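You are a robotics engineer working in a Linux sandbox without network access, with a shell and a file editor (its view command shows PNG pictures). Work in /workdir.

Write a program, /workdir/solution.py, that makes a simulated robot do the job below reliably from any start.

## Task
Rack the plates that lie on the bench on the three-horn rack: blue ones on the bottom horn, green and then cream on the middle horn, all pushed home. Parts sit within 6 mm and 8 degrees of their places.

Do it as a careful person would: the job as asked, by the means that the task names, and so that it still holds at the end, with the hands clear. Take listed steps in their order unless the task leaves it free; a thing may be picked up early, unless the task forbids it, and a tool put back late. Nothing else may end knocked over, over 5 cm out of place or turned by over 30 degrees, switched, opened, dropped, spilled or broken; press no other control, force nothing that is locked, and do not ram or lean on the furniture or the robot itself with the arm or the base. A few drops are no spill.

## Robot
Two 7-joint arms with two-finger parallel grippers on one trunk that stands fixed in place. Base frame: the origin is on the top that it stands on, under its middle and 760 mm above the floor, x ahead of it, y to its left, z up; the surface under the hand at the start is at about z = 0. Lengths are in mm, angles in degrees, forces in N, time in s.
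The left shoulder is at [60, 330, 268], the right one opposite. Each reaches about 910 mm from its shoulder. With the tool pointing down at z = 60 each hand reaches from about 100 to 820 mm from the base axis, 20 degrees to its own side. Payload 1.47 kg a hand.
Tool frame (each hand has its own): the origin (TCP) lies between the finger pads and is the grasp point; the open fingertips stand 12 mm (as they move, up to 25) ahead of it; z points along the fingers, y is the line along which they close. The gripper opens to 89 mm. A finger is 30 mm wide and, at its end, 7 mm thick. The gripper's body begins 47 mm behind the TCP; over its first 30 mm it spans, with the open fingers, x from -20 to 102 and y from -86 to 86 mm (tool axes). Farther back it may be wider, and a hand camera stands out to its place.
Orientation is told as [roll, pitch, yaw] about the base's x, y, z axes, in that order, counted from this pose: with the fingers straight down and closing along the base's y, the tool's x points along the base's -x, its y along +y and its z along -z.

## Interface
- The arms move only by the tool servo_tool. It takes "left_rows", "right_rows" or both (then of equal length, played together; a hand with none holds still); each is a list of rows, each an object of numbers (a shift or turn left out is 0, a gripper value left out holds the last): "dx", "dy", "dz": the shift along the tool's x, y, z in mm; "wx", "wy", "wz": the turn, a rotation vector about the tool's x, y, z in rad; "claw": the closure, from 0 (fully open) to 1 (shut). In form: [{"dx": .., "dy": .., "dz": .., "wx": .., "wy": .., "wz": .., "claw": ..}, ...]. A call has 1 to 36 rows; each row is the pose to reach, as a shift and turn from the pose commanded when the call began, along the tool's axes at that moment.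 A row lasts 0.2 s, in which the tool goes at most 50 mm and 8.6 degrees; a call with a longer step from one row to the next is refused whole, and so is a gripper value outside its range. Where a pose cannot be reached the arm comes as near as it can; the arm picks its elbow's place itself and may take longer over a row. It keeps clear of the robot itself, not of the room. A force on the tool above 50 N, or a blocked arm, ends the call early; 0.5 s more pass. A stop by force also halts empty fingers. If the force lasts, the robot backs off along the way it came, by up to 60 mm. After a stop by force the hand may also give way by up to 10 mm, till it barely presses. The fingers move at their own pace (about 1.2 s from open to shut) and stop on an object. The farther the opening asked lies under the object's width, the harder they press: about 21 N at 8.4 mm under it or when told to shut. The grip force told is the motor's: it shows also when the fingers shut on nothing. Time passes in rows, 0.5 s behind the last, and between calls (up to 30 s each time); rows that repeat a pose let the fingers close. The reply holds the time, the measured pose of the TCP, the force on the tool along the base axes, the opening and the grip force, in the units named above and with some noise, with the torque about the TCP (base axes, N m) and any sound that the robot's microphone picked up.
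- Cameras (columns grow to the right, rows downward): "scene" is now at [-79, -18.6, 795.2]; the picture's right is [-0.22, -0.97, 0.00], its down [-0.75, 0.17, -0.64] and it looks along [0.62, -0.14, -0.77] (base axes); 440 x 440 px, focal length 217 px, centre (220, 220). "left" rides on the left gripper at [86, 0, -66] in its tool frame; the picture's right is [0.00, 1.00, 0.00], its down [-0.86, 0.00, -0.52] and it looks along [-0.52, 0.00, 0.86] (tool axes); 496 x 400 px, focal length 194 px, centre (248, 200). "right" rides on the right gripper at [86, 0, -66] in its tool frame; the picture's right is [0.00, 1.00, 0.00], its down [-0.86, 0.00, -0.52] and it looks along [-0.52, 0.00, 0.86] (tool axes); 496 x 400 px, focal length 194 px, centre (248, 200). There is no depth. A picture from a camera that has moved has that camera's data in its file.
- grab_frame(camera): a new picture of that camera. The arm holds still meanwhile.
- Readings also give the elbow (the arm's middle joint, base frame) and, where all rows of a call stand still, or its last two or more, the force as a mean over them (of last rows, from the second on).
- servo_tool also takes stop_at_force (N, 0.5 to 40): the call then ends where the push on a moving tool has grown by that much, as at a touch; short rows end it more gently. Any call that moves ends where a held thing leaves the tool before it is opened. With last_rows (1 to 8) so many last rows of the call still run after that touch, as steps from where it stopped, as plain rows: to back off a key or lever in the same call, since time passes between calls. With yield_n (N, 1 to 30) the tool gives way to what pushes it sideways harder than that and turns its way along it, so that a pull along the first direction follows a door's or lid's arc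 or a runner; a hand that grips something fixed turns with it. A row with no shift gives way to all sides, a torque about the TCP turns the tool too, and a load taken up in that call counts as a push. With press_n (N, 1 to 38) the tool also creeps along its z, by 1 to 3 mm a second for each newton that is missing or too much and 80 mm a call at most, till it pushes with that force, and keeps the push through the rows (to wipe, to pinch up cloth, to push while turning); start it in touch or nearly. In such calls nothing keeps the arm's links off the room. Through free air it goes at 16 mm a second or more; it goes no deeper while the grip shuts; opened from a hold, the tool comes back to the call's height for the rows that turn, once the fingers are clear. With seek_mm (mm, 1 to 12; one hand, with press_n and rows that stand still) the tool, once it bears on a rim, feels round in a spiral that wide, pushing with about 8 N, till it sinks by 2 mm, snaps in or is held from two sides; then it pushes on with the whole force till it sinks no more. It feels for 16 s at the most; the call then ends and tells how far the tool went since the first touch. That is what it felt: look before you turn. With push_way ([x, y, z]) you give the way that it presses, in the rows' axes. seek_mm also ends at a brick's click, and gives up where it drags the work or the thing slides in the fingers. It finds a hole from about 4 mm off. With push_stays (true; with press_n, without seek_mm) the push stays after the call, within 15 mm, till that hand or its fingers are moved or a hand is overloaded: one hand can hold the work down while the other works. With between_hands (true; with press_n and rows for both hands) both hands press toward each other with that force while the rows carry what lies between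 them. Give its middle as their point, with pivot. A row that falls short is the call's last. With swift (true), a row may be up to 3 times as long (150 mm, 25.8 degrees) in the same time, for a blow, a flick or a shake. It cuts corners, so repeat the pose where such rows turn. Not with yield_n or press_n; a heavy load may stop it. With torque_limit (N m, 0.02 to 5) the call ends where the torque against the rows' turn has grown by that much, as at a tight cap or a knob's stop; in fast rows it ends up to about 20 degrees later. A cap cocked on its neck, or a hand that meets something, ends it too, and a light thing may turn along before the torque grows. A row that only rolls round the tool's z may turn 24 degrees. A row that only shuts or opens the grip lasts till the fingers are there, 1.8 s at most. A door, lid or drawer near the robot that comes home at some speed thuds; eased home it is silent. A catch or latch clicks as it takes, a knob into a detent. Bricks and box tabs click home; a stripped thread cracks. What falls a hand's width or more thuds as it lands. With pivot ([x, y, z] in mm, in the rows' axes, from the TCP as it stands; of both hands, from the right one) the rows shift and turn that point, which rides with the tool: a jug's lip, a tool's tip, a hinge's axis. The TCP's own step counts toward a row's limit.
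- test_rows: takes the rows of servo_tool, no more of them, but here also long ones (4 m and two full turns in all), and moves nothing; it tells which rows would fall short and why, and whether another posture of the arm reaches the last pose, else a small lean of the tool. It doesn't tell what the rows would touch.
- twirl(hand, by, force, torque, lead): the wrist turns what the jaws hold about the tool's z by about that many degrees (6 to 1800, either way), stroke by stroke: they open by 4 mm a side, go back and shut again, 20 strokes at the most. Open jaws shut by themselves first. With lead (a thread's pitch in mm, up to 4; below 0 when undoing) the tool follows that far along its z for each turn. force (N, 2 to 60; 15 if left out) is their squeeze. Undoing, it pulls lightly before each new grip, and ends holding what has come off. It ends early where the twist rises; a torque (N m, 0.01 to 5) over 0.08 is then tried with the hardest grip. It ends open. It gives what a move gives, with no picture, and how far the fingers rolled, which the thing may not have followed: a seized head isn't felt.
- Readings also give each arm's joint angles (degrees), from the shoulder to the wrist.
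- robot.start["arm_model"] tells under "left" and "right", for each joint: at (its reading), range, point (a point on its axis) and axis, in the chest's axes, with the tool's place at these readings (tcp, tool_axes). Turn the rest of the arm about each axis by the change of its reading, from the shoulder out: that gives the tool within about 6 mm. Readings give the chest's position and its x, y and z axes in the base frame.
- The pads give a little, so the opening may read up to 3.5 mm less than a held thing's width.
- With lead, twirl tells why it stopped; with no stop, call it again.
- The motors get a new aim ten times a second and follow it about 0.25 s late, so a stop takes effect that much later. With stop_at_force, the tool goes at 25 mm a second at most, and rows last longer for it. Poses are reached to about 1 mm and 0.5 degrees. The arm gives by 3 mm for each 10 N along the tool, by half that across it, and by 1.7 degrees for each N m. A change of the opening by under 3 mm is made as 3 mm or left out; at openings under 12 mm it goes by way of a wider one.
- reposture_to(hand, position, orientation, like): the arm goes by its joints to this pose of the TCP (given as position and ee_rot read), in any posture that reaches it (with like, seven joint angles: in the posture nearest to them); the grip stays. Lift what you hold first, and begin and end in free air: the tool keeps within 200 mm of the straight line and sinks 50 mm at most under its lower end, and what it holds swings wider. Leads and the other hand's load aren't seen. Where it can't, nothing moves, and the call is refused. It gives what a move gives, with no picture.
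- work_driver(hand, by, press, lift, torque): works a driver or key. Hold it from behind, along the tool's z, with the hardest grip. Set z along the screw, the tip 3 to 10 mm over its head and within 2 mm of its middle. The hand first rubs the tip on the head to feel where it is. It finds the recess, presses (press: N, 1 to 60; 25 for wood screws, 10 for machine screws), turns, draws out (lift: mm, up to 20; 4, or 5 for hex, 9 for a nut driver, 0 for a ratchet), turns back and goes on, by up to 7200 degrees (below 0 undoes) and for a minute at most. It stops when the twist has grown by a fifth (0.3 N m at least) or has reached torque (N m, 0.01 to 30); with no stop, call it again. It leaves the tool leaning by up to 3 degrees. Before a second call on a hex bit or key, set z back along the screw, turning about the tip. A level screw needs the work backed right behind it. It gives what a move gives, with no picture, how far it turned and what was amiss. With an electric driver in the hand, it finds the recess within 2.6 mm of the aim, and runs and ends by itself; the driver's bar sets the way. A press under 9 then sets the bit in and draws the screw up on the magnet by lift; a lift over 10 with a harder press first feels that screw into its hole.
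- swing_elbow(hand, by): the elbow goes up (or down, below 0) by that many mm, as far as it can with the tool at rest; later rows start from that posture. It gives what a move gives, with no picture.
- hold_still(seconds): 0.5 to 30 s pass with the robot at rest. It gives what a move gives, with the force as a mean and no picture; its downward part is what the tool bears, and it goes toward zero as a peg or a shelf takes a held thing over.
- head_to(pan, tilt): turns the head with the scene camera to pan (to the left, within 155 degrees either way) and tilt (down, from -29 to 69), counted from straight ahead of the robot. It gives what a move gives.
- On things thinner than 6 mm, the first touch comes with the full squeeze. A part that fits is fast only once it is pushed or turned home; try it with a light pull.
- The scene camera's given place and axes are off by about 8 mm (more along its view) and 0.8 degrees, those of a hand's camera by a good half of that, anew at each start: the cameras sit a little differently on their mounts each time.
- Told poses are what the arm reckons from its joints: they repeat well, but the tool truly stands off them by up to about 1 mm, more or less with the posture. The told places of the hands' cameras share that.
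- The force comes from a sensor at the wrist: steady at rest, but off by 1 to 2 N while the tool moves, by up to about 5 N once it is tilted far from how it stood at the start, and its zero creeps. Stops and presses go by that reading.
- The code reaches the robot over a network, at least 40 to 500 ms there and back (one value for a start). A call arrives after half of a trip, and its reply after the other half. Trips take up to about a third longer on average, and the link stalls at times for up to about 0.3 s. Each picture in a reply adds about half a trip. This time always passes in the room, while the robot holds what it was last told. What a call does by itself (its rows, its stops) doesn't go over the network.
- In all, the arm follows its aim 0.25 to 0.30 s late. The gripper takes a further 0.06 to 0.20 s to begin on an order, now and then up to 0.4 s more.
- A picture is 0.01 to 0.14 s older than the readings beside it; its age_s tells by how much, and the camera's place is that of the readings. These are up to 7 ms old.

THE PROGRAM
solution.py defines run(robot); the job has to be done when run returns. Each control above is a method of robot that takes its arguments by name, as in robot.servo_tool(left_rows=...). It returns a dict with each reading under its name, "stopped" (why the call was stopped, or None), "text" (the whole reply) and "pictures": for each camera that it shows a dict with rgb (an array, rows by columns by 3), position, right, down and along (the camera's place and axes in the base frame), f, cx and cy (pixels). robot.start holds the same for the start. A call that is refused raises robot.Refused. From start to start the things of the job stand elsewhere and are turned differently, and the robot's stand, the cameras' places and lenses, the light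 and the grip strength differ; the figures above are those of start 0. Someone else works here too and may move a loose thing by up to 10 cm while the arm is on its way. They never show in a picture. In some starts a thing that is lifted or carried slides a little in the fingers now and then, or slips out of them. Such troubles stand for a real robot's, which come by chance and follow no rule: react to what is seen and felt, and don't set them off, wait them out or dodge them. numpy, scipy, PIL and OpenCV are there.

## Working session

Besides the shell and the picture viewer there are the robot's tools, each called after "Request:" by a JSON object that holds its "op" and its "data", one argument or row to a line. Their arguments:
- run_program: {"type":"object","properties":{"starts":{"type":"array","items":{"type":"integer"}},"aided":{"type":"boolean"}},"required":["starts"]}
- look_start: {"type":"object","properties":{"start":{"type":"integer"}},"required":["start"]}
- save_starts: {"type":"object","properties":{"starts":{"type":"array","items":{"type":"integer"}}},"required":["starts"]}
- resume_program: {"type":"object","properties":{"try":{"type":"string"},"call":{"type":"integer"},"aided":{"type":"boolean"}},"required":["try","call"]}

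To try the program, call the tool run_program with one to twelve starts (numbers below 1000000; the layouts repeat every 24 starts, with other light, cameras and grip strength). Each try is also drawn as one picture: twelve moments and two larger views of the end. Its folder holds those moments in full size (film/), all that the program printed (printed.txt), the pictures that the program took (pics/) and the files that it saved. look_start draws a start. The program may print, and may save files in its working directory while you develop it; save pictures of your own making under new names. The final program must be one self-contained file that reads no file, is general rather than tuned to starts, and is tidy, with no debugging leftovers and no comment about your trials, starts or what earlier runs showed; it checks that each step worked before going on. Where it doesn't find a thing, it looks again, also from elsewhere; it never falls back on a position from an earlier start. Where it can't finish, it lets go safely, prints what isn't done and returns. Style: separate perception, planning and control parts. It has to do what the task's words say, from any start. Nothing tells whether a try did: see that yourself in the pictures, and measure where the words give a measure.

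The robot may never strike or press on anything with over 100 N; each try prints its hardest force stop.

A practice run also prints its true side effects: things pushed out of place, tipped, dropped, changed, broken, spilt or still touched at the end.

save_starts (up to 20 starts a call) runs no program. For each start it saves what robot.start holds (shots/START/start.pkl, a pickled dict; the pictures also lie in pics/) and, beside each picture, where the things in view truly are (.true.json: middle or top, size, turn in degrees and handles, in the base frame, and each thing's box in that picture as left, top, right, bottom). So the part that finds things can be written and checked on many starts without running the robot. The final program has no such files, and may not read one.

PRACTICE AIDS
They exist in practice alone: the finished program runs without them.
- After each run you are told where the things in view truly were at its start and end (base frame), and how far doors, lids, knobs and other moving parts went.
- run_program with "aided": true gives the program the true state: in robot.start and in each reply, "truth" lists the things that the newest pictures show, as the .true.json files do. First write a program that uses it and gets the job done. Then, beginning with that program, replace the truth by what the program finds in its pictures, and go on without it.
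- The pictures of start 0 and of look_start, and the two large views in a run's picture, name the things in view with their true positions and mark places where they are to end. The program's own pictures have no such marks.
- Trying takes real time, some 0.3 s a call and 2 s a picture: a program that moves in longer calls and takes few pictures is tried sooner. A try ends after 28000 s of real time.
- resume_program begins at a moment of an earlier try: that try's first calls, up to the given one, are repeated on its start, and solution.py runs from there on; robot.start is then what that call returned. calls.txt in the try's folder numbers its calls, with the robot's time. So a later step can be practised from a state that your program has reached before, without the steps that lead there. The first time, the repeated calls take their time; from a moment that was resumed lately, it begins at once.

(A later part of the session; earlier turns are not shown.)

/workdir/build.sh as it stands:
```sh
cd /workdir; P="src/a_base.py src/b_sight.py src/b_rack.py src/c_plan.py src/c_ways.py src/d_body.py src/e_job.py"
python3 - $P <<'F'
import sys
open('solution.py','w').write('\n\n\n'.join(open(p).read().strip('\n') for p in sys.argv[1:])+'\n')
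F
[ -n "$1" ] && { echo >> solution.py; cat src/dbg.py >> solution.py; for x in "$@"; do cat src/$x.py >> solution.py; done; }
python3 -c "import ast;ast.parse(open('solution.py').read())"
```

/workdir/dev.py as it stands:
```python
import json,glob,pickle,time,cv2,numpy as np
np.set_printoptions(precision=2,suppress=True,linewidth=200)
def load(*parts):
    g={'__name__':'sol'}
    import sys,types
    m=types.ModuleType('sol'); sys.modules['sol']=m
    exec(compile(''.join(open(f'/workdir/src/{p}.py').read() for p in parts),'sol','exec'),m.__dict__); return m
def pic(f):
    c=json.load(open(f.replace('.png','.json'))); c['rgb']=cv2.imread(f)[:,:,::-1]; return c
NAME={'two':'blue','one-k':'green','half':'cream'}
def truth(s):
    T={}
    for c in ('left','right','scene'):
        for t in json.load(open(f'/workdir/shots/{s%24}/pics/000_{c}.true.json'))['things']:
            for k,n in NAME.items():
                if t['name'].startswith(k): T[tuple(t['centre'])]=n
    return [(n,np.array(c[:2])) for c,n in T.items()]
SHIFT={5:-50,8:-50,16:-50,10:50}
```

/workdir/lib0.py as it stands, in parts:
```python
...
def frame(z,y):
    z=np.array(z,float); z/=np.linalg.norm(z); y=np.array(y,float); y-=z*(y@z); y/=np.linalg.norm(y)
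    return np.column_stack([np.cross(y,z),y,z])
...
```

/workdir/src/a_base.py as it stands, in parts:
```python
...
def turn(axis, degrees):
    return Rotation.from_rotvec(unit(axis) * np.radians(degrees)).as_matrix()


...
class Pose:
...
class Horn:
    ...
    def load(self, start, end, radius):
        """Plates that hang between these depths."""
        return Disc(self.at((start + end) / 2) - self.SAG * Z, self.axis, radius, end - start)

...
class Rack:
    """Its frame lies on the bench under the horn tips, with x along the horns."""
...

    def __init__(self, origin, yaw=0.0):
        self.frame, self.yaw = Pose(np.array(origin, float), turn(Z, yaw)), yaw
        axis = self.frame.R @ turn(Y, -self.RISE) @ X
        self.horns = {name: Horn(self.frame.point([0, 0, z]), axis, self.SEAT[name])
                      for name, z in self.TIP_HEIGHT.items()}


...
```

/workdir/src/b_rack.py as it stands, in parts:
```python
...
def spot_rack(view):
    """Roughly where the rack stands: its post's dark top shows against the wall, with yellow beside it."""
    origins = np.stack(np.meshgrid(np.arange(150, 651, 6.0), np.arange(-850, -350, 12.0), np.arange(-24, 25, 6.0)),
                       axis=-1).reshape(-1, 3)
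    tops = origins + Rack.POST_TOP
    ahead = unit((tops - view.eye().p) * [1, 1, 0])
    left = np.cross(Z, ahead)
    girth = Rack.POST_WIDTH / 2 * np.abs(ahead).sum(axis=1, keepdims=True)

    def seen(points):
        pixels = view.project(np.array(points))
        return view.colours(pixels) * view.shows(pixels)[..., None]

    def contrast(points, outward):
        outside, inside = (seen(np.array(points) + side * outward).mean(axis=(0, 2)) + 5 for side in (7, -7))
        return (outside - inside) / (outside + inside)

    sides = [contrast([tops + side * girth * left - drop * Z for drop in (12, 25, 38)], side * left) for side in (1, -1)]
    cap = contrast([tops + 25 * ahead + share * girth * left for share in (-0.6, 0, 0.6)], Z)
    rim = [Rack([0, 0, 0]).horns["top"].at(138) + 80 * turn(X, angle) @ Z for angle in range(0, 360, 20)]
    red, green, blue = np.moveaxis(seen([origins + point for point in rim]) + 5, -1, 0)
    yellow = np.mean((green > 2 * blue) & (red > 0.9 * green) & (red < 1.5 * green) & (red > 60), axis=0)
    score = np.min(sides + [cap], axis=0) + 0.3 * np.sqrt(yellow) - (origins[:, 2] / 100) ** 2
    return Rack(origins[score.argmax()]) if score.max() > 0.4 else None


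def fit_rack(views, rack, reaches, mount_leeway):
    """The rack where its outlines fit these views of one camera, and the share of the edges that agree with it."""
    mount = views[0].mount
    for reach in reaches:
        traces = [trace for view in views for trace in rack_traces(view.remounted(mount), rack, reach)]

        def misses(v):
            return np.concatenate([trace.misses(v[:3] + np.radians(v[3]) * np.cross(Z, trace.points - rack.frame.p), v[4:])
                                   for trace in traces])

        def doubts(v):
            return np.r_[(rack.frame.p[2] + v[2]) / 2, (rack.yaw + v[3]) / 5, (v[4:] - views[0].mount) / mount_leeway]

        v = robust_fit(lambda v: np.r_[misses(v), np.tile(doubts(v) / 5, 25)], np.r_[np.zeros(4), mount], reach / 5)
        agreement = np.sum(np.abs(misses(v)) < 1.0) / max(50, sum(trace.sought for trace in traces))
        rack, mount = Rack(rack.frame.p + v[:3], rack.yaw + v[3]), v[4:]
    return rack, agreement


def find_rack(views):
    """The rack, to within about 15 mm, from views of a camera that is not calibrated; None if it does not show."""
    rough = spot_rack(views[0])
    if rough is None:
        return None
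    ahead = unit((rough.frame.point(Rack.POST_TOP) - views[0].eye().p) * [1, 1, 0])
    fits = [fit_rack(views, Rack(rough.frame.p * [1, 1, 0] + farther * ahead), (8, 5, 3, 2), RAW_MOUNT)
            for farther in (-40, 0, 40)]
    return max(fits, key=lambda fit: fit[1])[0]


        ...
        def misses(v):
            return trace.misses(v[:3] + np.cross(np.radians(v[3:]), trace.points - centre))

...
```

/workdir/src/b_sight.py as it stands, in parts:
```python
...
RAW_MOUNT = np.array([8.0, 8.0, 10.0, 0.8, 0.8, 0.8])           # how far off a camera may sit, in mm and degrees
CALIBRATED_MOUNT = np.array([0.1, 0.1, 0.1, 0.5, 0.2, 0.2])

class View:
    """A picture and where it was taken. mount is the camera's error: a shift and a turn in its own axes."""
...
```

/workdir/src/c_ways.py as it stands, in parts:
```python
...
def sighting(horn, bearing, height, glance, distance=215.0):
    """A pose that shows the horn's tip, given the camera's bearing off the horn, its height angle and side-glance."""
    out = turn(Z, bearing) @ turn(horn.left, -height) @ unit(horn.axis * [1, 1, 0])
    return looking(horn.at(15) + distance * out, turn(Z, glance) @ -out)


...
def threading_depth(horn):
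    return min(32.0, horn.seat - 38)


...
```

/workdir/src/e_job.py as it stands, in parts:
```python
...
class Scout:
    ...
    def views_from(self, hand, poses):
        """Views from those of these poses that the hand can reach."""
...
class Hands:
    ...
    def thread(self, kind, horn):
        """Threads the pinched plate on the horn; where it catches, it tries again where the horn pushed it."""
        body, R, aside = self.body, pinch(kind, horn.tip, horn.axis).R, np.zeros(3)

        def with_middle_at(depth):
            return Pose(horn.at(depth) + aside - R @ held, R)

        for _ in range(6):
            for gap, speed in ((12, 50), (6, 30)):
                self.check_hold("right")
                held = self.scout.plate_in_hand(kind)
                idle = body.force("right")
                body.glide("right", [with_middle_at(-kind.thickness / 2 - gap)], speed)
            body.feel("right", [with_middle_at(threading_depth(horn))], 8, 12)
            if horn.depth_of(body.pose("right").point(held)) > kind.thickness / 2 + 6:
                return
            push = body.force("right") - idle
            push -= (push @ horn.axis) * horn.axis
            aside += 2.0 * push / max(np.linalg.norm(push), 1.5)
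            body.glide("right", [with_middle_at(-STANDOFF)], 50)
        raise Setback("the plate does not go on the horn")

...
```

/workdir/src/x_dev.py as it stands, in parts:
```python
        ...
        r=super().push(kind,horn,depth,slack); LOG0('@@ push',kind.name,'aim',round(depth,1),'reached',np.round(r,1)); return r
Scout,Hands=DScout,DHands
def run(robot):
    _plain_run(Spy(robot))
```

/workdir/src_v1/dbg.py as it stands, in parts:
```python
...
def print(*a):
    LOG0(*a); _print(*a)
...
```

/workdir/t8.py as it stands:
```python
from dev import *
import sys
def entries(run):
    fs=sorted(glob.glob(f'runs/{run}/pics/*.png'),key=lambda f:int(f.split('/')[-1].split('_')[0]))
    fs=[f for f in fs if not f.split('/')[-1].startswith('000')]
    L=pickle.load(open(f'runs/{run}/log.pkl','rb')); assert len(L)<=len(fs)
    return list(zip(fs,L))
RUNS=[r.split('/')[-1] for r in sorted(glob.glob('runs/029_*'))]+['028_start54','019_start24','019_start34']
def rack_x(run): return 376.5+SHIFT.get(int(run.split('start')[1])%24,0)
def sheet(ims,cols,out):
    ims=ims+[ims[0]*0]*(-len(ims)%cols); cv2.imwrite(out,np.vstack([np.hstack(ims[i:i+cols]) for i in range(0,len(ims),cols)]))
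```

View /workdir/runs/030_start101/film.png

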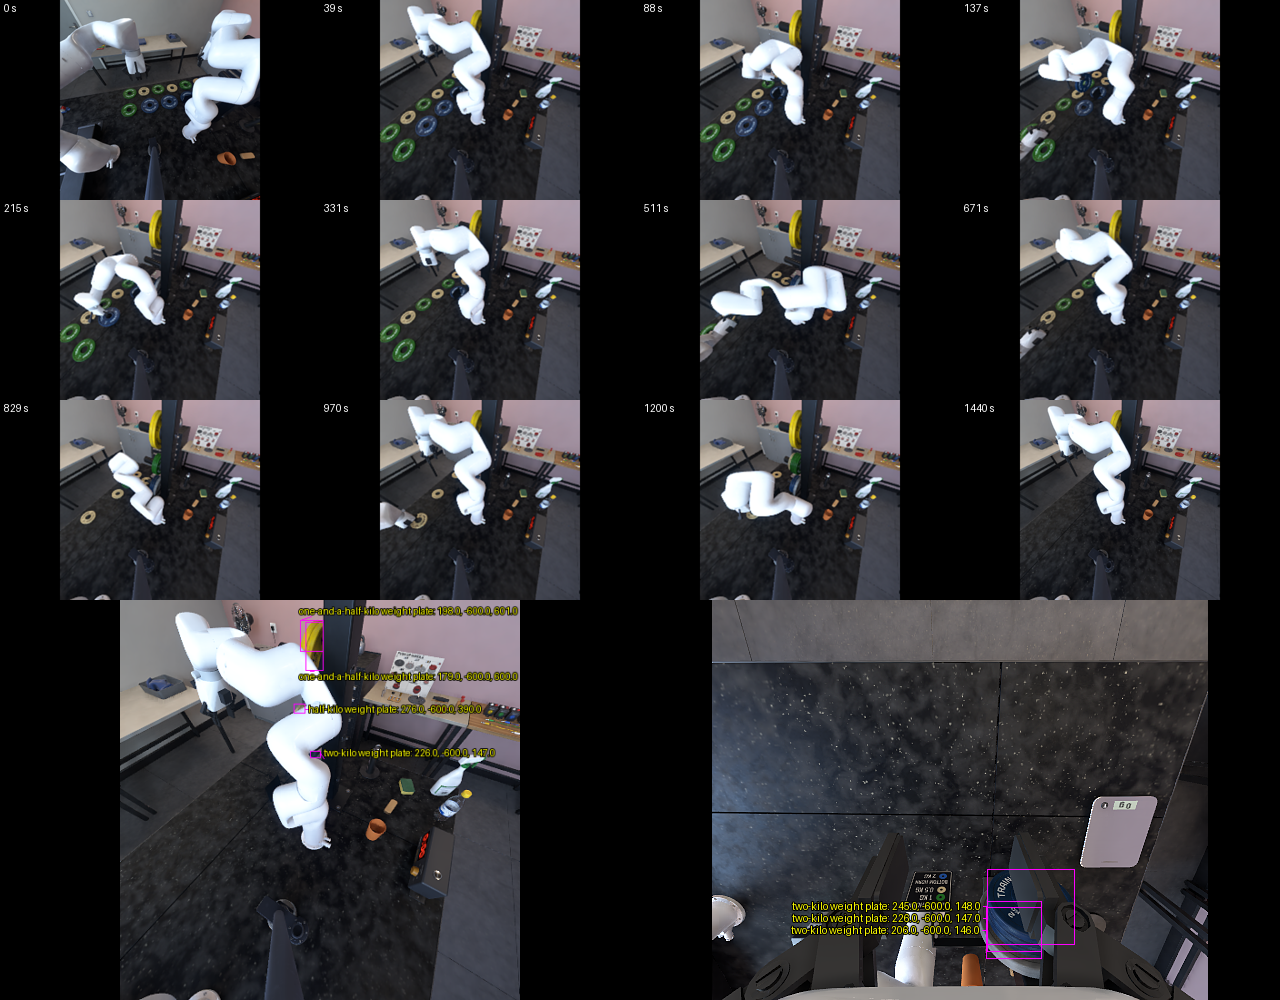

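```bash
cd /workdir; cat > moved.py <<'E'
import sys,glob,re,ast,numpy as np
from dev import truth
for d in sorted(sum((glob.glob(f'runs/{p}*') for p in sys.argv[1:]),[])):
    L=[ast.literal_eval(l[l.index('['):]) for l in open(d+'/calls.log') if l.startswith('@@ survey')]
    s=int(d.split('start')[1]); prev=[(n[0],*xy) for n,xy in truth(s)]; out=[]
    for i,cur in enumerate(L):
        near=lambda a,B:[b for b in B if a[0]==b[0] and np.hypot(a[1]-b[1],a[2]-b[2])<8]
        gone=[a for a in prev if not near(a,cur)]; new=[a for a in cur if not near(a,prev)]
        if len(gone)>1 or len(new)>len(gone) or (i==0 and gone): out.append((i,gone,new))
        prev=cur
    print(d,len(L),out)
E
python3 moved.py 030; python3 - <<'E'
def sub(path,*pairs):
    s=open(path).read()
    for a,b in pairs:
        assert a in s,(path,a)
        s=s.replace(a,b)
    open(path,'w').write(s)
sub('/workdir/src/b_rack.py',
('''            return np.concatenate([trace.misses(v[:3] + np.radians(v[3]) * np.cross(Z, trace.points - rack.frame.p), v[4:])
                                   for trace in traces])
''','''            shift, twist = np.r_[v[:2], 0], np.radians(v[2]) * Z
            return np.concatenate([trace.misses(shift + np.cross(twist, trace.points - rack.frame.p), v[3:])
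                                   for trace in traces])
'''),
("np.r_[(rack.frame.p[2] + v[2]) / 2, (rack.yaw + v[3]) / 5, (v[4:] - views[0].mount) / mount_leeway]","np.r_[(rack.yaw + v[2]) / 5, (v[3:] - views[0].mount) / mount_leeway]"),
("np.r_[np.zeros(4), mount]","np.r_[np.zeros(3), mount]"),
("Rack(rack.frame.p + v[:3], rack.yaw + v[3]), v[4:]","Rack(rack.frame.p[:2] + v[:2], rack.yaw + v[2]), v[3:]"),
("Rack(rough.frame.p * [1, 1, 0] + farther * ahead)","Rack(rough.frame.p[:2] + farther * ahead[:2])"),
("Rack(origins[score.argmax()])","Rack(origins[score.argmax(), :2])"),
("Rack([0, 0, 0])","Rack([0, 0])"))
sub('/workdir/src/a_base.py',("def __init__(self, origin, yaw=0.0):","def __init__(self, xy, yaw=0.0):"),("Pose(np.array(origin, float), turn(Z, yaw))","Pose(np.array([*xy, 0.0]), turn(Z, yaw))"))
E
cat > t21.py <<'E'
from t8 import *
m=load('a_base','b_sight','b_rack')
D=[]
for r in RUNS+['030_start100','030_start101','030_start105','030_start108']:
    true=np.array([rack_x(r),-600,0]); E=entries(r)
    if r.startswith('030'):
        for i,(f,l) in enumerate(E): l['tag']='head' if i<2 else 'rack' if 12<=i<18 else ''
    H=[m.View(pic(f),np.zeros(6),False) for f,l in E if l['tag'].startswith('head')][:2]
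    if not r.startswith('030'): H=H[::-1]
    V=[m.View(pic(f),l['mount']) for f,l in E if l['tag']=='rack']
    k=m.find_rack(H)
    k1,a1=m.fit_rack(V[:1],k,(20,14,9,5,3),m.CALIBRATED_MOUNT)
    print(r,(k.frame.p-true)[:2],(k1.frame.p-true)[:2],round(a1,2))
    D.append((true,V,k1))
for lee in([.1,.1,.1,.5,.2,.2],[.1,1,.1,.5,.2,.2],[.5,.5,.5,.3,.3,.3],[1,1,1,.3,.3,.3]):
    A=[]
    for true,V,k1 in D:
        k2,a2=m.fit_rack(V,k1,(6,3,2),np.array(lee)); A.append(np.r_[(k2.frame.p-true)[:2],k2.yaw,a2])
    print(lee,np.mean(A,0),np.std(A,0),np.abs(A).max(0))
E
python3 t21.py
```

```text
runs/030_start100 22 []
runs/030_start101 21 []
runs/030_start105 22 []
runs/030_start108 22 []
029_start50 [12.41 -2.7 ] [1.51 0.37] 0.79
029_start51 [ 5.79 -4.02] [-0.37 -1.66] 0.78
029_start52 [ 7.22 -2.44] [ 0.61 -1.93] 0.78
029_start53 [12.85 -6.18] [-1.37 -1.78] 0.78
029_start55 [ 3.74 -0.65] [-0.79 -2.1 ] 0.79
029_start56 [ 1.54 -7.07] [ 0.   -1.38] 0.81
029_start58 [ 3.26 -2.12] [-0.94 -0.2 ] 0.82
029_start61 [ 7.47 -7.14] [-0.57 -2.01] 0.78
029_start66 [ -0.52 -10.5 ] [-1.07 -1.62] 0.78
029_start68 [ -0.75 -10.05] [ 0.98 -0.36] 0.8
029_start70 [ 1.33 -7.19] [ 0.18 -1.61] 0.78
029_start71 [ 4.14 -3.22] [-0.01 -1.57] 0.77
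028_start54 [11.07 -5.92] [ 0.58 -0.24] 0.8
019_start24 [ 5.74 -7.28] [-1.44 -2.02] 0.8
019_start34 [4.66 2.29] [-0.99 -2.49] 0.77
030_start100 [ 3.7  -2.98] [ 0.17 -2.38] 0.79
030_start101 [ 2.51 -6.98] [ 0.   -1.79] 0.79
030_start105 [ 4.39 -5.23] [-1.09 -2.23] 0.79
030_start108 [ 2.79 -7.38] [-0.22 -1.43] 0.8
[0.1, 0.1, 0.1, 0.5, 0.2, 0.2] [0.19 0.37 0.39 0.65] [0.83 0.66 0.21 0.04] [1.91 1.85 0.69 0.71]
[0.1, 1, 0.1, 0.5, 0.2, 0.2] [0.45 0.21 0.35 0.66] [0.86 0.63 0.2  0.03] [1.68 1.53 0.63 0.72]
[0.5, 0.5, 0.5, 0.3, 0.3, 0.3] [0.38 0.33 0.35 0.66] [0.97 0.6  0.18 0.04] [2.06 1.66 0.63 0.73]
[1, 1, 1, 0.3, 0.3, 0.3] [0.43 0.44 0.37 0.66] [1.14 0.61 0.18 0.04] [2.32 1.92 0.62 0.73]
```

```bash
cd /workdir; python3 - <<'E'
def sub(path,*pairs):
    s=open(path).read()
    for a,b in pairs:
        assert a in s,(path,a)
        s=s.replace(a,b)
    open(path,'w').write(s)
sub('src/b_sight.py',("np.array([0.1, 0.1, 0.1, 0.5, 0.2, 0.2])","np.array([0.5, 0.5, 0.5, 0.3, 0.3, 0.3])"))
sub('src/e_job.py',("threading_depth(horn))], 8, 12)","threading_depth(horn))], 12, 12)"))
sub('src/x_dev.py',("Scout,Hands=DScout,DHands\n",'''class DJob(Job):
    def work(s):
        super().work(); h=s.scout.rack.horns
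        s.scout.views_from('right',[sighting(h['bottom'],55,15,5),sighting(h['middle'],85,5,0)])
Scout,Hands,Job=DScout,DHands,DJob
'''))
E
sh build.sh x_dev
```

```text
(no output)
```

Request:
{"op": "run_program", "data": {
  "starts": [98,99,104,109,110,111,112,113,114,115,116,117],
  "aided": true
}}

```text
start 98: the program ran to its end; ended at 2155 s after 1071 calls; force stops 0; side effects: none; picture: runs/031_start98/film.png
truly, at the start (base frame, mm): two-kilo weight plate middle [475.0, -36.0, 10.0], turned 95.0 degrees; two-kilo weight plate middle [469.0, -501.0, 10.0], turned 98.0 degrees; two-kilo weight plate middle [467.0, -275.0, 10.0], turned 90.0 degrees; one-kilo weight plate middle [479.0, 186.0, 8.0], turned 106.0 degrees; one-kilo weight plate middle [685.0, 185.0, 8.0], turned 97.0 degrees; one-kilo weight plate middle [691.0, -182.0, 8.0], turned 83.0 degrees; one-kilo weight plate middle [701.0, -540.0, 8.0], turned 94.0 degrees; half-kilo weight plate middle [478.0, -701.0, 6.0], turned 91.0 degrees; half-kilo weight plate middle [673.0, 1.0, 6.0], turned 94.0 degrees; half-kilo weight plate middle [683.0, -364.0, 6.0], turned 90.0 degrees; half-kilo weight plate middle [667.0, -709.0, 6.0], turned 90.0 degrees; one-and-a-half-kilo weight plate middle [248.0, -600.0, 601.0], turned 95.0 degrees; one-and-a-half-kilo weight plate middle [229.0, -600.0, 600.0], turned 92.0 degrees; five-kilo weight plate middle [233.0, -600.0, 145.0], turned 92.0 degrees
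truly, at the end (base frame, mm): two-kilo weight plate middle [256.0, -600.0, 146.0], turned 87.0 degrees; two-kilo weight plate middle [294.0, -600.0, 148.0], turned 91.0 degrees; two-kilo weight plate middle [275.0, -600.0, 147.0], turned 89.0 degrees; one-kilo weight plate middle [228.0, -600.0, 384.0], turned 91.0 degrees; one-kilo weight plate middle [243.0, -600.0, 385.0], turned 68.0 degrees; one-kilo weight plate middle [258.0, -600.0, 386.0], turned 89.0 degrees; one-kilo weight plate middle [273.0, -600.0, 387.0], turned 88.0 degrees; half-kilo weight plate middle [314.0, -600.0, 389.0], turned 91.0 degrees; half-kilo weight plate middle [288.0, -600.0, 388.0], turned 69.0 degrees; half-kilo weight plate middle [301.0, -600.0, 388.0], turned 88.0 degrees; half-kilo weight plate middle [327.0, -600.0, 390.0], turned 90.0 degrees; one-and-a-half-kilo weight plate middle [248.0, -600.0, 601.0], turned 95.0 degrees; one-and-a-half-kilo weight plate middle [229.0, -600.0, 600.0], turned 92.0 degrees; five-kilo weight plate middle [233.0, -600.0, 145.0], turned 92.0 degrees
truly, parts that move: check scale tare button slides from 0 (shut) to 2 (open) mm: -0 at the start, -0 to -0 on the way, -0 at the end
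Starting over: the plate does not go on the horn.
Starting over: the plate came down on something.
Starting over: the plate does not go on the horn.
Starting over: a finger of the right hand met something.
Racked 3 blue, 4 green, 4 cream.

start 99: the program ran to its end; ended at 2435 s after 1359 calls; force stops 0; side effects: none; picture: runs/031_start99/film.png
truly, at the start (base frame, mm): two-kilo weight plate middle [469.0, -39.0, 10.0], turned 93.0 degrees; two-kilo weight plate middle [486.0, -487.0, 10.0], turned 93.0 degrees; two-kilo weight plate middle [478.0, -261.0, 10.0], turned 94.0 degrees; one-kilo weight plate middle [451.0, 198.0, 8.0], turned 93.0 degrees; one-kilo weight plate middle [671.0, 187.0, 8.0], turned 100.0 degrees; one-kilo weight plate middle [684.0, -176.0, 8.0], turned 86.0 degrees; one-kilo weight plate middle [690.0, -534.0, 8.0], turned 94.0 degrees; half-kilo weight plate middle [480.0, -689.0, 6.0], turned 69.0 degrees; half-kilo weight plate middle [682.0, 4.0, 6.0], turned 89.0 degrees; half-kilo weight plate middle [693.0, -348.0, 6.0], turned 92.0 degrees; half-kilo weight plate middle [683.0, -720.0, 6.0], turned 78.0 degrees; one-and-a-half-kilo weight plate middle [248.0, -600.0, 601.0], turned 95.0 degrees; one-and-a-half-kilo weight plate middle [229.0, -600.0, 600.0], turned 92.0 degrees; five-kilo weight plate middle [233.0, -600.0, 145.0], turned 92.0 degrees
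truly, at the end (base frame, mm): two-kilo weight plate middle [256.0, -600.0, 146.0], turned 85.0 degrees; two-kilo weight plate middle [294.0, -600.0, 148.0], turned 90.0 degrees; two-kilo weight plate middle [275.0, -600.0, 147.0], turned 89.0 degrees; one-kilo weight plate middle [228.0, -600.0, 384.0], turned 89.0 degrees; one-kilo weight plate middle [243.0, -600.0, 385.0], turned 70.0 degrees; one-kilo weight plate middle [259.0, -600.0, 386.0], turned 87.0 degrees; one-kilo weight plate middle [274.0, -600.0, 387.0], turned 90.0 degrees; half-kilo weight plate middle [314.0, -600.0, 389.0], turned 89.0 degrees; half-kilo weight plate middle [288.0, -600.0, 388.0], turned -49.0 degrees; half-kilo weight plate middle [301.0, -600.0, 388.0], turned 89.0 degrees; half-kilo weight plate middle [326.0, -600.0, 390.0], turned 90.0 degrees; one-and-a-half-kilo weight plate middle [248.0, -600.0, 601.0], turned 95.0 degrees; one-and-a-half-kilo weight plate middle [229.0, -600.0, 600.0], turned 92.0 degrees; five-kilo weight plate middle [233.0, -600.0, 145.0], turned 92.0 degrees
truly, parts that move: check scale tare button slides from 0 (shut) to 2 (open) mm: -0 at the start, -0 to -0 on the way, -0 at the end
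Starting over: the plate does not go on the horn.
Starting over: the plate came down on something.
Starting over: the plate came down on something.
Starting over: the plate does not go on the horn.
Starting over: the plate came down on something.
Starting over: the plate came down on something.
Starting over: the plate does not go on the horn.
Starting over: the plate does not go on the horn.
Starting over: the plate does not go on the horn.
Racked 3 blue, 4 green, 4 cream.

start 104: the program ran to its end; ended at 40 s after 16 calls; force stops 0; side effects: none; picture: runs/031_start104/film.png
truly, at the start (base frame, mm): two-kilo weight plate middle [432.0, -44.0, 10.0], turned 89.0 degrees; two-kilo weight plate middle [405.0, -477.0, 10.0], turned 93.0 degrees; two-kilo weight plate middle [414.0, -257.0, 10.0], turned 89.0 degrees; one-kilo weight plate middle [408.0, 174.0, 8.0], turned 106.0 degrees; one-kilo weight plate middle [616.0, 204.0, 8.0], turned 82.0 degrees; one-kilo weight plate middle [643.0, -201.0, 8.0], turned 91.0 degrees; one-kilo weight plate middle [616.0, -546.0, 8.0], turned 92.0 degrees; half-kilo weight plate middle [418.0, -675.0, 6.0], turned 91.0 degrees; half-kilo weight plate middle [629.0, 18.0, 6.0], turned 91.0 degrees; half-kilo weight plate middle [658.0, -373.0, 6.0], turned 95.0 degrees; half-kilo weight plate middle [649.0, -743.0, 6.0], turned 111.0 degrees; one-and-a-half-kilo weight plate middle [179.0, -600.0, 600.0], turned 92.0 degrees; one-and-a-half-kilo weight plate middle [198.0, -600.0, 601.0], turned 95.0 degrees; loading pin middle [-20.0, -875.0, 105.0], turned 110.0 degrees; five-kilo weight plate middle [183.0, -600.0, 145.0], turned 92.0 degrees
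truly, at the end (base frame, mm): two-kilo weight plate middle [432.0, -44.0, 10.0], turned 89.0 degrees; two-kilo weight plate middle [405.0, -477.0, 10.0], turned 93.0 degrees; two-kilo weight plate middle [414.0, -257.0, 10.0], turned 89.0 degrees; one-kilo weight plate middle [408.0, 174.0, 8.0], turned 106.0 degrees; one-kilo weight plate middle [616.0, 204.0, 8.0], turned 82.0 degrees; one-kilo weight plate middle [643.0, -201.0, 8.0], turned 91.0 degrees; one-kilo weight plate middle [616.0, -546.0, 8.0], turned 92.0 degrees; half-kilo weight plate middle [418.0, -675.0, 6.0], turned 91.0 degrees; half-kilo weight plate middle [629.0, 18.0, 6.0], turned 91.0 degrees; half-kilo weight plate middle [658.0, -373.0, 6.0], turned 95.0 degrees; half-kilo weight plate middle [649.0, -743.0, 6.0], turned 111.0 degrees; one-and-a-half-kilo weight plate middle [179.0, -600.0, 600.0], turned 92.0 degrees; one-and-a-half-kilo weight plate middle [198.0, -600.0, 601.0], turned 95.0 degrees; loading pin middle [-20.0, -875.0, 105.0], turned 110.0 degrees; five-kilo weight plate middle [183.0, -600.0, 145.0], turned 92.0 degrees
Trying again: the right arm has no free way.
Trying again: the right arm has no free way.
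Racked 0 blue, 0 green, 0 cream.
Not done: the right arm has no free way.
Not done: no blue plate was found.
Not done: no green plate was found.
Not done: no cream plate was found.

start 109: the program ran to its end; ended at 1703 s after 819 calls; force stops 0; side effects: none; picture: runs/031_start109/film.png
truly, at the start (base frame, mm): two-kilo weight plate middle [454.0, -40.0, 10.0], turned 83.0 degrees; two-kilo weight plate middle [442.0, -510.0, 10.0], turned 92.0 degrees; two-kilo weight plate middle [456.0, -273.0, 10.0], turned 95.0 degrees; one-kilo weight plate middle [457.0, 185.0, 8.0], turned 99.0 degrees; one-kilo weight plate middle [691.0, 197.0, 8.0], turned 96.0 degrees; one-kilo weight plate middle [689.0, -182.0, 8.0], turned 91.0 degrees; one-kilo weight plate middle [679.0, -541.0, 8.0], turned 93.0 degrees; half-kilo weight plate middle [495.0, -695.0, 6.0], turned 90.0 degrees; half-kilo weight plate middle [699.0, 8.0, 6.0], turned 93.0 degrees; half-kilo weight plate middle [675.0, -358.0, 6.0], turned 80.0 degrees; half-kilo weight plate middle [679.0, -739.0, 6.0], turned 105.0 degrees; one-and-a-half-kilo weight plate middle [248.0, -600.0, 601.0], turned 95.0 degrees; five-kilo weight plate middle [233.0, -600.0, 145.0], turned 92.0 degrees
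truly, at the end (base frame, mm): two-kilo weight plate middle [256.0, -600.0, 146.0], turned 85.0 degrees; two-kilo weight plate middle [294.0, -600.0, 148.0], turned 93.0 degrees; two-kilo weight plate middle [275.0, -600.0, 147.0], turned 91.0 degrees; one-kilo weight plate middle [228.0, -600.0, 384.0], turned 89.0 degrees; one-kilo weight plate middle [243.0, -600.0, 385.0], turned -83.0 degrees; one-kilo weight plate middle [258.0, -600.0, 386.0], turned 87.0 degrees; one-kilo weight plate middle [273.0, -600.0, 387.0], turned 91.0 degrees; half-kilo weight plate middle [314.0, -600.0, 389.0], turned 91.0 degrees; half-kilo weight plate middle [287.0, -600.0, 388.0], turned -82.0 degrees; half-kilo weight plate middle [301.0, -600.0, 388.0], turned 88.0 degrees; half-kilo weight plate middle [326.0, -600.0, 390.0], turned 91.0 degrees; one-and-a-half-kilo weight plate middle [248.0, -600.0, 601.0], turned 95.0 degrees; one-and-a-half-kilo weight plate middle [229.0, -600.0, 600.0], turned 92.0 degrees; five-kilo weight plate middle [233.0, -600.0, 145.0], turned 92.0 degrees
truly, parts that move: check scale tare button slides from 0 (shut) to 2 (open) mm: -0 at the start, -0 to -0 on the way, -0 at the end
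Racked 3 blue, 4 green, 4 cream.

start 110: the program ran to its end; ended at 2086 s after 1157 calls; force stops 0; side effects: none; picture: runs/031_start110/film.png
truly, at the start (base frame, mm): two-kilo weight plate middle [452.0, -37.0, 10.0], turned 94.0 degrees; two-kilo weight plate middle [467.0, -495.0, 10.0], turned 105.0 degrees; two-kilo weight plate middle [476.0, -259.0, 10.0], turned 95.0 degrees; one-kilo weight plate middle [462.0, 201.0, 8.0], turned 83.0 degrees; one-kilo weight plate middle [651.0, 177.0, 8.0], turned 89.0 degrees; one-kilo weight plate middle [690.0, -186.0, 8.0], turned 99.0 degrees; one-kilo weight plate middle [704.0, -551.0, 8.0], turned 87.0 degrees; half-kilo weight plate middle [489.0, -709.0, 6.0], turned 91.0 degrees; half-kilo weight plate middle [672.0, -4.0, 6.0], turned 88.0 degrees; half-kilo weight plate middle [681.0, -374.0, 6.0], turned 86.0 degrees; half-kilo weight plate middle [682.0, -756.0, 6.0], turned 90.0 degrees; one-and-a-half-kilo weight plate middle [248.0, -600.0, 601.0], turned 95.0 degrees; one-and-a-half-kilo weight plate middle [229.0, -600.0, 600.0], turned 92.0 degrees; five-kilo weight plate middle [233.0, -600.0, 145.0], turned 92.0 degrees
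truly, at the end (base frame, mm): two-kilo weight plate middle [256.0, -600.0, 146.0], turned 87.0 degrees; two-kilo weight plate middle [295.0, -600.0, 148.0], turned 93.0 degrees; two-kilo weight plate middle [275.0, -600.0, 147.0], turned 90.0 degrees; one-kilo weight plate middle [228.0, -600.0, 384.0], turned 88.0 degrees; one-kilo weight plate middle [243.0, -600.0, 385.0], turned 59.0 degrees; one-kilo weight plate middle [259.0, -600.0, 386.0], turned 90.0 degrees; one-kilo weight plate middle [274.0, -600.0, 387.0], turned 89.0 degrees; half-kilo weight plate middle [301.0, -600.0, 388.0], turned 89.0 degrees; half-kilo weight plate middle [327.0, -600.0, 390.0], turned -55.0 degrees; half-kilo weight plate middle [288.0, -600.0, 388.0], turned 88.0 degrees; half-kilo weight plate middle [314.0, -600.0, 389.0], turned 91.0 degrees; one-and-a-half-kilo weight plate middle [248.0, -600.0, 601.0], turned 95.0 degrees; one-and-a-half-kilo weight plate middle [229.0, -600.0, 600.0], turned 92.0 degrees; five-kilo weight plate middle [233.0, -600.0, 145.0], turned 92.0 degrees
truly, parts that move: check scale tare button slides from 0 (shut) to 2 (open) mm: -0 at the start, -0 to -0 on the way, -0 at the end
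Starting over: the plate does not go on the horn.
Starting over: the plate came down on something.
Starting over: the plate does not go on the horn.
Starting over: the plate came down on something.
Starting over: the plate does not go on the horn.
Racked 3 blue, 4 green, 4 cream.

start 111: the program ran to its end; ended at 1750 s after 836 calls; force stops 0; side effects: none; picture: runs/031_start111/film.png
truly, at the start (base frame, mm): two-kilo weight plate middle [467.0, -36.0, 10.0], turned 84.0 degrees; two-kilo weight plate middle [458.0, -509.0, 10.0], turned 89.0 degrees; two-kilo weight plate middle [488.0, -256.0, 10.0], turned 91.0 degrees; one-kilo weight plate middle [463.0, 205.0, 8.0], turned 95.0 degrees; one-kilo weight plate middle [658.0, 186.0, 8.0], turned 100.0 degrees; one-kilo weight plate middle [707.0, -195.0, 8.0], turned 89.0 degrees; one-kilo weight plate middle [705.0, -544.0, 8.0], turned 85.0 degrees; half-kilo weight plate middle [502.0, -692.0, 6.0], turned 88.0 degrees; half-kilo weight plate middle [709.0, -24.0, 6.0], turned 93.0 degrees; half-kilo weight plate middle [674.0, -367.0, 6.0], turned 87.0 degrees; half-kilo weight plate middle [669.0, -749.0, 6.0], turned 80.0 degrees; one-and-a-half-kilo weight plate middle [248.0, -600.0, 601.0], turned 95.0 degrees; five-kilo weight plate middle [234.0, -600.0, 145.0], turned 92.0 degrees
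truly, at the end (base frame, mm): two-kilo weight plate middle [256.0, -600.0, 146.0], turned 86.0 degrees; two-kilo weight plate middle [276.0, -600.0, 147.0], turned 93.0 degrees; two-kilo weight plate middle [295.0, -600.0, 148.0], turned 90.0 degrees; one-kilo weight plate middle [228.0, -600.0, 384.0], turned 89.0 degrees; one-kilo weight plate middle [243.0, -600.0, 385.0], turned 87.0 degrees; one-kilo weight plate middle [258.0, -600.0, 386.0], turned 87.0 degrees; one-kilo weight plate middle [274.0, -600.0, 387.0], turned 90.0 degrees; half-kilo weight plate middle [314.0, -600.0, 389.0], turned 92.0 degrees; half-kilo weight plate middle [288.0, -600.0, 388.0], turned -82.0 degrees; half-kilo weight plate middle [301.0, -600.0, 388.0], turned 88.0 degrees; half-kilo weight plate middle [326.0, -600.0, 390.0], turned 89.0 degrees; one-and-a-half-kilo weight plate middle [248.0, -600.0, 601.0], turned 95.0 degrees; one-and-a-half-kilo weight plate middle [230.0, -600.0, 600.0], turned 92.0 degrees; five-kilo weight plate middle [234.0, -600.0, 145.0], turned 92.0 degrees
truly, parts that move: check scale tare button slides from 0 (shut) to 2 (open) mm: -0 at the start, -0 to -0 on the way, -0 at the end
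Starting over: the plate came down on something.
Racked 3 blue, 4 green, 4 cream.

start 112: the program ran to its end; ended at 2439 s after 1404 calls; force stops 0; side effects: none; picture: runs/031_start112/film.png
truly, at the start (base frame, mm): two-kilo weight plate middle [410.0, -34.0, 10.0], turned 90.0 degrees; two-kilo weight plate middle [391.0, -495.0, 10.0], turned 92.0 degrees; two-kilo weight plate middle [410.0, -270.0, 10.0], turned 84.0 degrees; one-kilo weight plate middle [420.0, 201.0, 8.0], turned 91.0 degrees; one-kilo weight plate middle [608.0, 164.0, 8.0], turned 87.0 degrees; one-kilo weight plate middle [639.0, -190.0, 8.0], turned 94.0 degrees; one-kilo weight plate middle [611.0, -540.0, 8.0], turned 89.0 degrees; half-kilo weight plate middle [433.0, -710.0, 6.0], turned 89.0 degrees; half-kilo weight plate middle [654.0, -12.0, 6.0], turned 86.0 degrees; half-kilo weight plate middle [616.0, -364.0, 6.0], turned 84.0 degrees; half-kilo weight plate middle [639.0, -755.0, 6.0], turned 67.0 degrees; one-and-a-half-kilo weight plate middle [198.0, -600.0, 601.0], turned 95.0 degrees; one-and-a-half-kilo weight plate middle [179.0, -600.0, 600.0], turned 92.0 degrees; five-kilo weight plate middle [183.0, -600.0, 145.0], turned 92.0 degrees
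truly, at the end (base frame, mm): two-kilo weight plate middle [463.0, -87.0, 29.0], turned 180.0 degrees; two-kilo weight plate middle [394.0, -495.0, 10.0], turned 93.0 degrees; two-kilo weight plate middle [458.0, -73.0, 10.0], turned 112.0 degrees; one-kilo weight plate middle [401.0, 242.0, 8.0], turned 75.0 degrees; half-kilo weight plate middle [433.0, -710.0, 6.0], turned 89.0 degrees; half-kilo weight plate middle [654.0, -12.0, 6.0], turned 86.0 degrees; half-kilo weight plate middle [616.0, -364.0, 6.0], turned 84.0 degrees; half-kilo weight plate middle [639.0, -755.0, 6.0], turned 67.0 degrees; one-and-a-half-kilo weight plate middle [198.0, -600.0, 601.0], turned 95.0 degrees; one-and-a-half-kilo weight plate middle [179.0, -600.0, 600.0], turned 92.0 degrees
truly, parts that move: check scale tare button slides from 0 (shut) to 2 (open) mm: -0 at the start, -0 to -0 on the way, -0 at the end
Starting over: the plate does not go on the horn.
Starting over: the plate came down on something.
Starting over: the plate came down on something.
Starting over: the plate does not go on the horn.
Starting over: the plate came down on something.
Starting over: the plate came down on something.
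Starting over: the plate does not go on the horn.
Trying again: the left hand does not hold the plate.
Starting over: a finger of the left hand met something.
Starting over: a finger of the left hand met something.
Starting over: a finger of the left hand met something.
Starting over: the right hand does not hold the plate.
Starting over: the left hand does not hold the plate.
Starting over: the blue plate is not where it was.
Starting over: the blue plate is not where it was.
Starting over: the blue plate is not where it was.
Starting over: the plate came down on something.
Starting over: the blue plate is not where it was.
Starting over: the plate came down on something.
Starting over: the plate does not go on the horn.
Starting over: the plate does not go on the horn.
Starting over: the plate came down on something.
Starting over: the plate does not go on the horn.
Starting over: the plate does not go on the horn.
Starting over: the plate came down on something.
Starting over: the plate does not go on the horn.
Starting over: the plate does not go on the horn.
Racked 0 blue, 3 green, 0 cream.
Not done: the cream plates have to wait for those that go on before them.
Not done: 3 of the blue plates not racked.
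Not done: 1 of the green plates not racked.
Not done: 4 of the cream plates not racked.

start 113: the program ran to its end; ended at 1542 s after 838 calls; force stops 0; side effects: none; picture: runs/031_start113/film.png
truly, at the start (base frame, mm): two-kilo weight plate middle [468.0, -34.0, 10.0], turned 92.0 degrees; two-kilo weight plate middle [472.0, -485.0, 10.0], turned 97.0 degrees; two-kilo weight plate middle [463.0, -252.0, 10.0], turned 91.0 degrees; one-kilo weight plate middle [477.0, 201.0, 8.0], turned 80.0 degrees; one-kilo weight plate middle [693.0, 197.0, 8.0], turned 95.0 degrees; one-kilo weight plate middle [668.0, -169.0, 8.0], turned 91.0 degrees; one-kilo weight plate middle [676.0, -545.0, 8.0], turned 89.0 degrees; half-kilo weight plate middle [463.0, -686.0, 6.0], turned 102.0 degrees; half-kilo weight plate middle [661.0, 21.0, 6.0], turned 88.0 degrees; half-kilo weight plate middle [680.0, -353.0, 6.0], turned 88.0 degrees; half-kilo weight plate middle [675.0, -750.0, 6.0], turned 124.0 degrees; one-and-a-half-kilo weight plate middle [248.0, -600.0, 601.0], turned 95.0 degrees; one-and-a-half-kilo weight plate middle [229.0, -600.0, 600.0], turned 92.0 degrees
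truly, at the end (base frame, mm): two-kilo weight plate middle [256.0, -600.0, 146.0], turned 89.0 degrees; two-kilo weight plate middle [295.0, -600.0, 148.0], turned 93.0 degrees; two-kilo weight plate middle [275.0, -600.0, 147.0], turned 88.0 degrees; one-kilo weight plate middle [228.0, -600.0, 384.0], turned 88.0 degrees; one-kilo weight plate middle [243.0, -600.0, 385.0], turned -83.0 degrees; one-kilo weight plate middle [258.0, -600.0, 386.0], turned 88.0 degrees; one-kilo weight plate middle [274.0, -600.0, 387.0], turned 90.0 degrees; half-kilo weight plate middle [313.0, -600.0, 389.0], turned 92.0 degrees; half-kilo weight plate middle [288.0, -600.0, 388.0], turned -61.0 degrees; half-kilo weight plate middle [301.0, -600.0, 388.0], turned 88.0 degrees; half-kilo weight plate middle [326.0, -600.0, 390.0], turned 93.0 degrees; one-and-a-half-kilo weight plate middle [248.0, -600.0, 601.0], turned 95.0 degrees; one-and-a-half-kilo weight plate middle [229.0, -600.0, 600.0], turned 92.0 degrees; five-kilo weight plate middle [233.0, -600.0, 145.0], turned 92.0 degrees
truly, parts that move: check scale tare button slides from 0 (shut) to 2 (open) mm: -0 at the start, -0 to -0 on the way, -0 at the end
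Racked 3 blue, 4 green, 4 cream.

start 114: the program ran to its end; ended at 2021 s after 919 calls; force stops 0; side effects: none; picture: runs/031_start114/film.png
truly, at the start (base frame, mm): two-kilo weight plate middle [480.0, -47.0, 10.0], turned 89.0 degrees; two-kilo weight plate middle [479.0, -500.0, 10.0], turned 85.0 degrees; two-kilo weight plate middle [475.0, -272.0, 10.0], turned 81.0 degrees; one-kilo weight plate middle [482.0, 178.0, 8.0], turned 98.0 degrees; one-kilo weight plate middle [692.0, 161.0, 8.0], turned 88.0 degrees; one-kilo weight plate middle [691.0, -179.0, 8.0], turned 85.0 degrees; one-kilo weight plate middle [694.0, -538.0, 8.0], turned 85.0 degrees; half-kilo weight plate middle [498.0, -701.0, 6.0], turned 99.0 degrees; half-kilo weight plate middle [690.0, -5.0, 6.0], turned 90.0 degrees; half-kilo weight plate middle [674.0, -366.0, 6.0], turned 91.0 degrees; half-kilo weight plate middle [700.0, -717.0, 6.0], turned 81.0 degrees; one-and-a-half-kilo weight plate middle [248.0, -600.0, 601.0], turned 95.0 degrees; one-and-a-half-kilo weight plate middle [229.0, -600.0, 600.0], turned 92.0 degrees
truly, at the end (base frame, mm): two-kilo weight plate middle [256.0, -600.0, 146.0], turned 86.0 degrees; two-kilo weight plate middle [294.0, -600.0, 148.0], turned 90.0 degrees; two-kilo weight plate middle [275.0, -600.0, 147.0], turned 88.0 degrees; one-kilo weight plate middle [228.0, -600.0, 384.0], turned 89.0 degrees; one-kilo weight plate middle [243.0, -600.0, 385.0], turned -18.0 degrees; one-kilo weight plate middle [259.0, -600.0, 386.0], turned 87.0 degrees; one-kilo weight plate middle [274.0, -600.0, 387.0], turned 89.0 degrees; half-kilo weight plate middle [314.0, -600.0, 389.0], turned 91.0 degrees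; half-kilo weight plate middle [288.0, -600.0, 388.0], turned -84.0 degrees; half-kilo weight plate middle [301.0, -600.0, 388.0], turned 89.0 degrees; half-kilo weight plate middle [326.0, -600.0, 390.0], turned 88.0 degrees; one-and-a-half-kilo weight plate middle [248.0, -600.0, 601.0], turned 95.0 degrees; one-and-a-half-kilo weight plate middle [229.0, -600.0, 600.0], turned 92.0 degrees; five-kilo weight plate middle [233.0, -600.0, 145.0], turned 92.0 degrees
truly, parts that move: check scale tare button slides from 0 (shut) to 2 (open) mm: -0 at the start, -0 to -0 on the way, -0 at the end
Starting over: the plate does not go on the horn.
Racked 3 blue, 4 green, 4 cream.

start 115: the program ran to its end; ended at 1830 s after 947 calls; force stops 0; side effects: none; picture: runs/031_start115/film.png
truly, at the start (base frame, mm): two-kilo weight plate middle [475.0, -40.0, 10.0], turned 90.0 degrees; two-kilo weight plate middle [457.0, -489.0, 10.0], turned 91.0 degrees; two-kilo weight plate middle [459.0, -260.0, 10.0], turned 86.0 degrees; one-kilo weight plate middle [482.0, 190.0, 8.0], turned 104.0 degrees; one-kilo weight plate middle [696.0, 165.0, 8.0], turned 85.0 degrees; one-kilo weight plate middle [679.0, -184.0, 8.0], turned 92.0 degrees; one-kilo weight plate middle [687.0, -538.0, 8.0], turned 84.0 degrees; half-kilo weight plate middle [484.0, -690.0, 6.0], turned 87.0 degrees; half-kilo weight plate middle [676.0, -14.0, 6.0], turned 87.0 degrees; half-kilo weight plate middle [676.0, -351.0, 6.0], turned 90.0 degrees; half-kilo weight plate middle [684.0, -710.0, 6.0], turned 90.0 degrees; one-and-a-half-kilo weight plate middle [248.0, -600.0, 601.0], turned 95.0 degrees; one-and-a-half-kilo weight plate middle [229.0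, -600.0, 600.0], turned 92.0 degrees; five-kilo weight plate middle [233.0, -600.0, 145.0], turned 92.0 degrees
truly, at the end (base frame, mm): two-kilo weight plate middle [256.0, -600.0, 146.0], turned 86.0 degrees; two-kilo weight plate middle [295.0, -600.0, 148.0], turned 92.0 degrees; two-kilo weight plate middle [275.0, -600.0, 147.0], turned 90.0 degrees; one-kilo weight plate middle [228.0, -600.0, 385.0], turned 87.0 degrees; one-kilo weight plate middle [243.0, -600.0, 385.0], turned -69.0 degrees; one-kilo weight plate middle [259.0, -600.0, 386.0], turned 88.0 degrees; one-kilo weight plate middle [274.0, -600.0, 387.0], turned 91.0 degrees; half-kilo weight plate middle [314.0, -600.0, 389.0], turned 91.0 degrees; half-kilo weight plate middle [288.0, -600.0, 388.0], turned -59.0 degrees; half-kilo weight plate middle [301.0, -600.0, 388.0], turned 91.0 degrees; half-kilo weight plate middle [327.0, -600.0, 390.0], turned 91.0 degrees; one-and-a-half-kilo weight plate middle [248.0, -600.0, 601.0], turned 95.0 degrees; one-and-a-half-kilo weight plate middle [229.0, -600.0, 600.0], turned 92.0 degrees; five-kilo weight plate middle [233.0, -600.0, 145.0], turned 92.0 degrees
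truly, parts that move: check scale tare button slides from 0 (shut) to 2 (open) mm: -0 at the start, -0 to -0 on the way, -0 at the end
Starting over: the plate does not go on the horn.
Starting over: the plate came down on something.
Starting over: the plate came down on something.
Racked 3 blue, 4 green, 4 cream.

start 116: the program ran to its end; ended at 1975 s after 1161 calls; force stops 0; side effects: none; picture: runs/031_start116/film.png
truly, at the start (base frame, mm): two-kilo weight plate middle [453.0, -40.0, 10.0], turned 88.0 degrees; two-kilo weight plate middle [458.0, -490.0, 10.0], turned 98.0 degrees; two-kilo weight plate middle [470.0, -265.0, 10.0], turned 90.0 degrees; one-kilo weight plate middle [464.0, 203.0, 8.0], turned 89.0 degrees; one-kilo weight plate middle [697.0, 173.0, 8.0], turned 78.0 degrees; one-kilo weight plate middle [708.0, -172.0, 8.0], turned 92.0 degrees; one-kilo weight plate middle [687.0, -539.0, 8.0], turned 92.0 degrees; half-kilo weight plate middle [509.0, -692.0, 6.0], turned 101.0 degrees; half-kilo weight plate middle [683.0, -7.0, 6.0], turned 89.0 degrees; half-kilo weight plate middle [657.0, -365.0, 6.0], turned 83.0 degrees; half-kilo weight plate middle [719.0, -741.0, 6.0], turned 88.0 degrees; one-and-a-half-kilo weight plate middle [248.0, -600.0, 601.0], turned 95.0 degrees; one-and-a-half-kilo weight plate middle [229.0, -600.0, 600.0], turned 92.0 degrees
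truly, at the end (base frame, mm): two-kilo weight plate middle [256.0, -600.0, 146.0], turned 87.0 degrees; two-kilo weight plate middle [295.0, -600.0, 148.0], turned 90.0 degrees; two-kilo weight plate middle [275.0, -600.0, 147.0], turned 90.0 degrees; one-kilo weight plate middle [228.0, -600.0, 385.0], turned 89.0 degrees; one-kilo weight plate middle [243.0, -600.0, 385.0], turned -73.0 degrees; one-kilo weight plate middle [259.0, -600.0, 386.0], turned 88.0 degrees; one-kilo weight plate middle [274.0, -600.0, 387.0], turned 90.0 degrees; half-kilo weight plate middle [314.0, -600.0, 389.0], turned 94.0 degrees; half-kilo weight plate middle [288.0, -600.0, 388.0], turned -85.0 degrees; half-kilo weight plate middle [301.0, -600.0, 388.0], turned 90.0 degrees; half-kilo weight plate middle [327.0, -600.0, 390.0], turned 92.0 degrees; one-and-a-half-kilo weight plate middle [248.0, -600.0, 601.0], turned 95.0 degrees; one-and-a-half-kilo weight plate middle [229.0, -600.0, 600.0], turned 92.0 degrees; five-kilo weight plate middle [233.0, -600.0, 145.0], turned 92.0 degrees
truly, parts that move: check scale tare button slides from 0 (shut) to 2 (open) mm: -0 at the start, -0 to -0 on the way, -0 at the end
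Starting over: the plate does not go on the horn.
Starting over: the plate does not go on the horn.
Starting over: the plate does not go on the horn.
Racked 3 blue, 4 green, 4 cream.

start 117: the program ran to its end; ended at 2766 s after 1491 calls; force stops 0; side effects: none; picture: runs/031_start117/film.png
truly, at the start (base frame, mm): two-kilo weight plate middle [488.0, -36.0, 10.0], turned 89.0 degrees; two-kilo weight plate middle [475.0, -495.0, 10.0], turned 90.0 degrees; two-kilo weight plate middle [464.0, -266.0, 10.0], turned 88.0 degrees; one-kilo weight plate middle [481.0, 188.0, 8.0], turned 108.0 degrees; one-kilo weight plate middle [679.0, 165.0, 8.0], turned 90.0 degrees; one-kilo weight plate middle [693.0, -194.0, 8.0], turned 95.0 degrees; one-kilo weight plate middle [688.0, -534.0, 8.0], turned 95.0 degrees; half-kilo weight plate middle [500.0, -680.0, 6.0], turned 86.0 degrees; half-kilo weight plate middle [716.0, -17.0, 6.0], turned 94.0 degrees; half-kilo weight plate middle [690.0, -365.0, 6.0], turned 90.0 degrees; half-kilo weight plate middle [699.0, -718.0, 6.0], turned 104.0 degrees; five-kilo weight plate middle [233.0, -600.0, 145.0], turned 92.0 degrees
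truly, at the end (base frame, mm): two-kilo weight plate middle [256.0, -600.0, 146.0], turned 85.0 degrees; two-kilo weight plate middle [443.0, -71.0, 10.0], turned 141.0 degrees; two-kilo weight plate middle [275.0, -600.0, 147.0], turned 88.0 degrees; one-kilo weight plate middle [228.0, -600.0, 385.0], turned 88.0 degrees; one-kilo weight plate middle [243.0, -600.0, 385.0], turned -11.0 degrees; one-kilo weight plate middle [258.0, -600.0, 386.0], turned 91.0 degrees; one-kilo weight plate middle [274.0, -600.0, 387.0], turned 91.0 degrees; half-kilo weight plate middle [314.0, -600.0, 389.0], turned 106.0 degrees; half-kilo weight plate middle [288.0, -600.0, 388.0], turned -84.0 degrees; half-kilo weight plate middle [301.0, -600.0, 388.0], turned 92.0 degrees; half-kilo weight plate middle [327.0, -600.0, 390.0], turned 95.0 degrees; one-and-a-half-kilo weight plate middle [248.0, -600.0, 601.0], turned 95.0 degrees; one-and-a-half-kilo weight plate middle [229.0, -600.0, 600.0], turned 92.0 degrees; five-kilo weight plate middle [233.0, -600.0, 145.0], turned 92.0 degrees
truly, parts that move: check scale tare button slides from 0 (shut) to 2 (open) mm: -0 at the start, -0 to -0 on the way, -0 at the end
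Starting over: the plate does not go on the horn.
Starting over: the plate came down on something.
Starting over: the plate came down on something.
Starting over: the plate does not go on the horn.
Starting over: the plate came down on something.
Starting over: the plate came down on something.
Starting over: the plate does not go on the horn.
Starting over: the plate does not go on the horn.
Starting over: the plate does not go on the horn.
Starting over: the plate came down on something.
Starting over: the plate does not go on the horn.
Racked 2 blue, 4 green, 4 cream.
Not done: 1 of the blue plates not racked.
```

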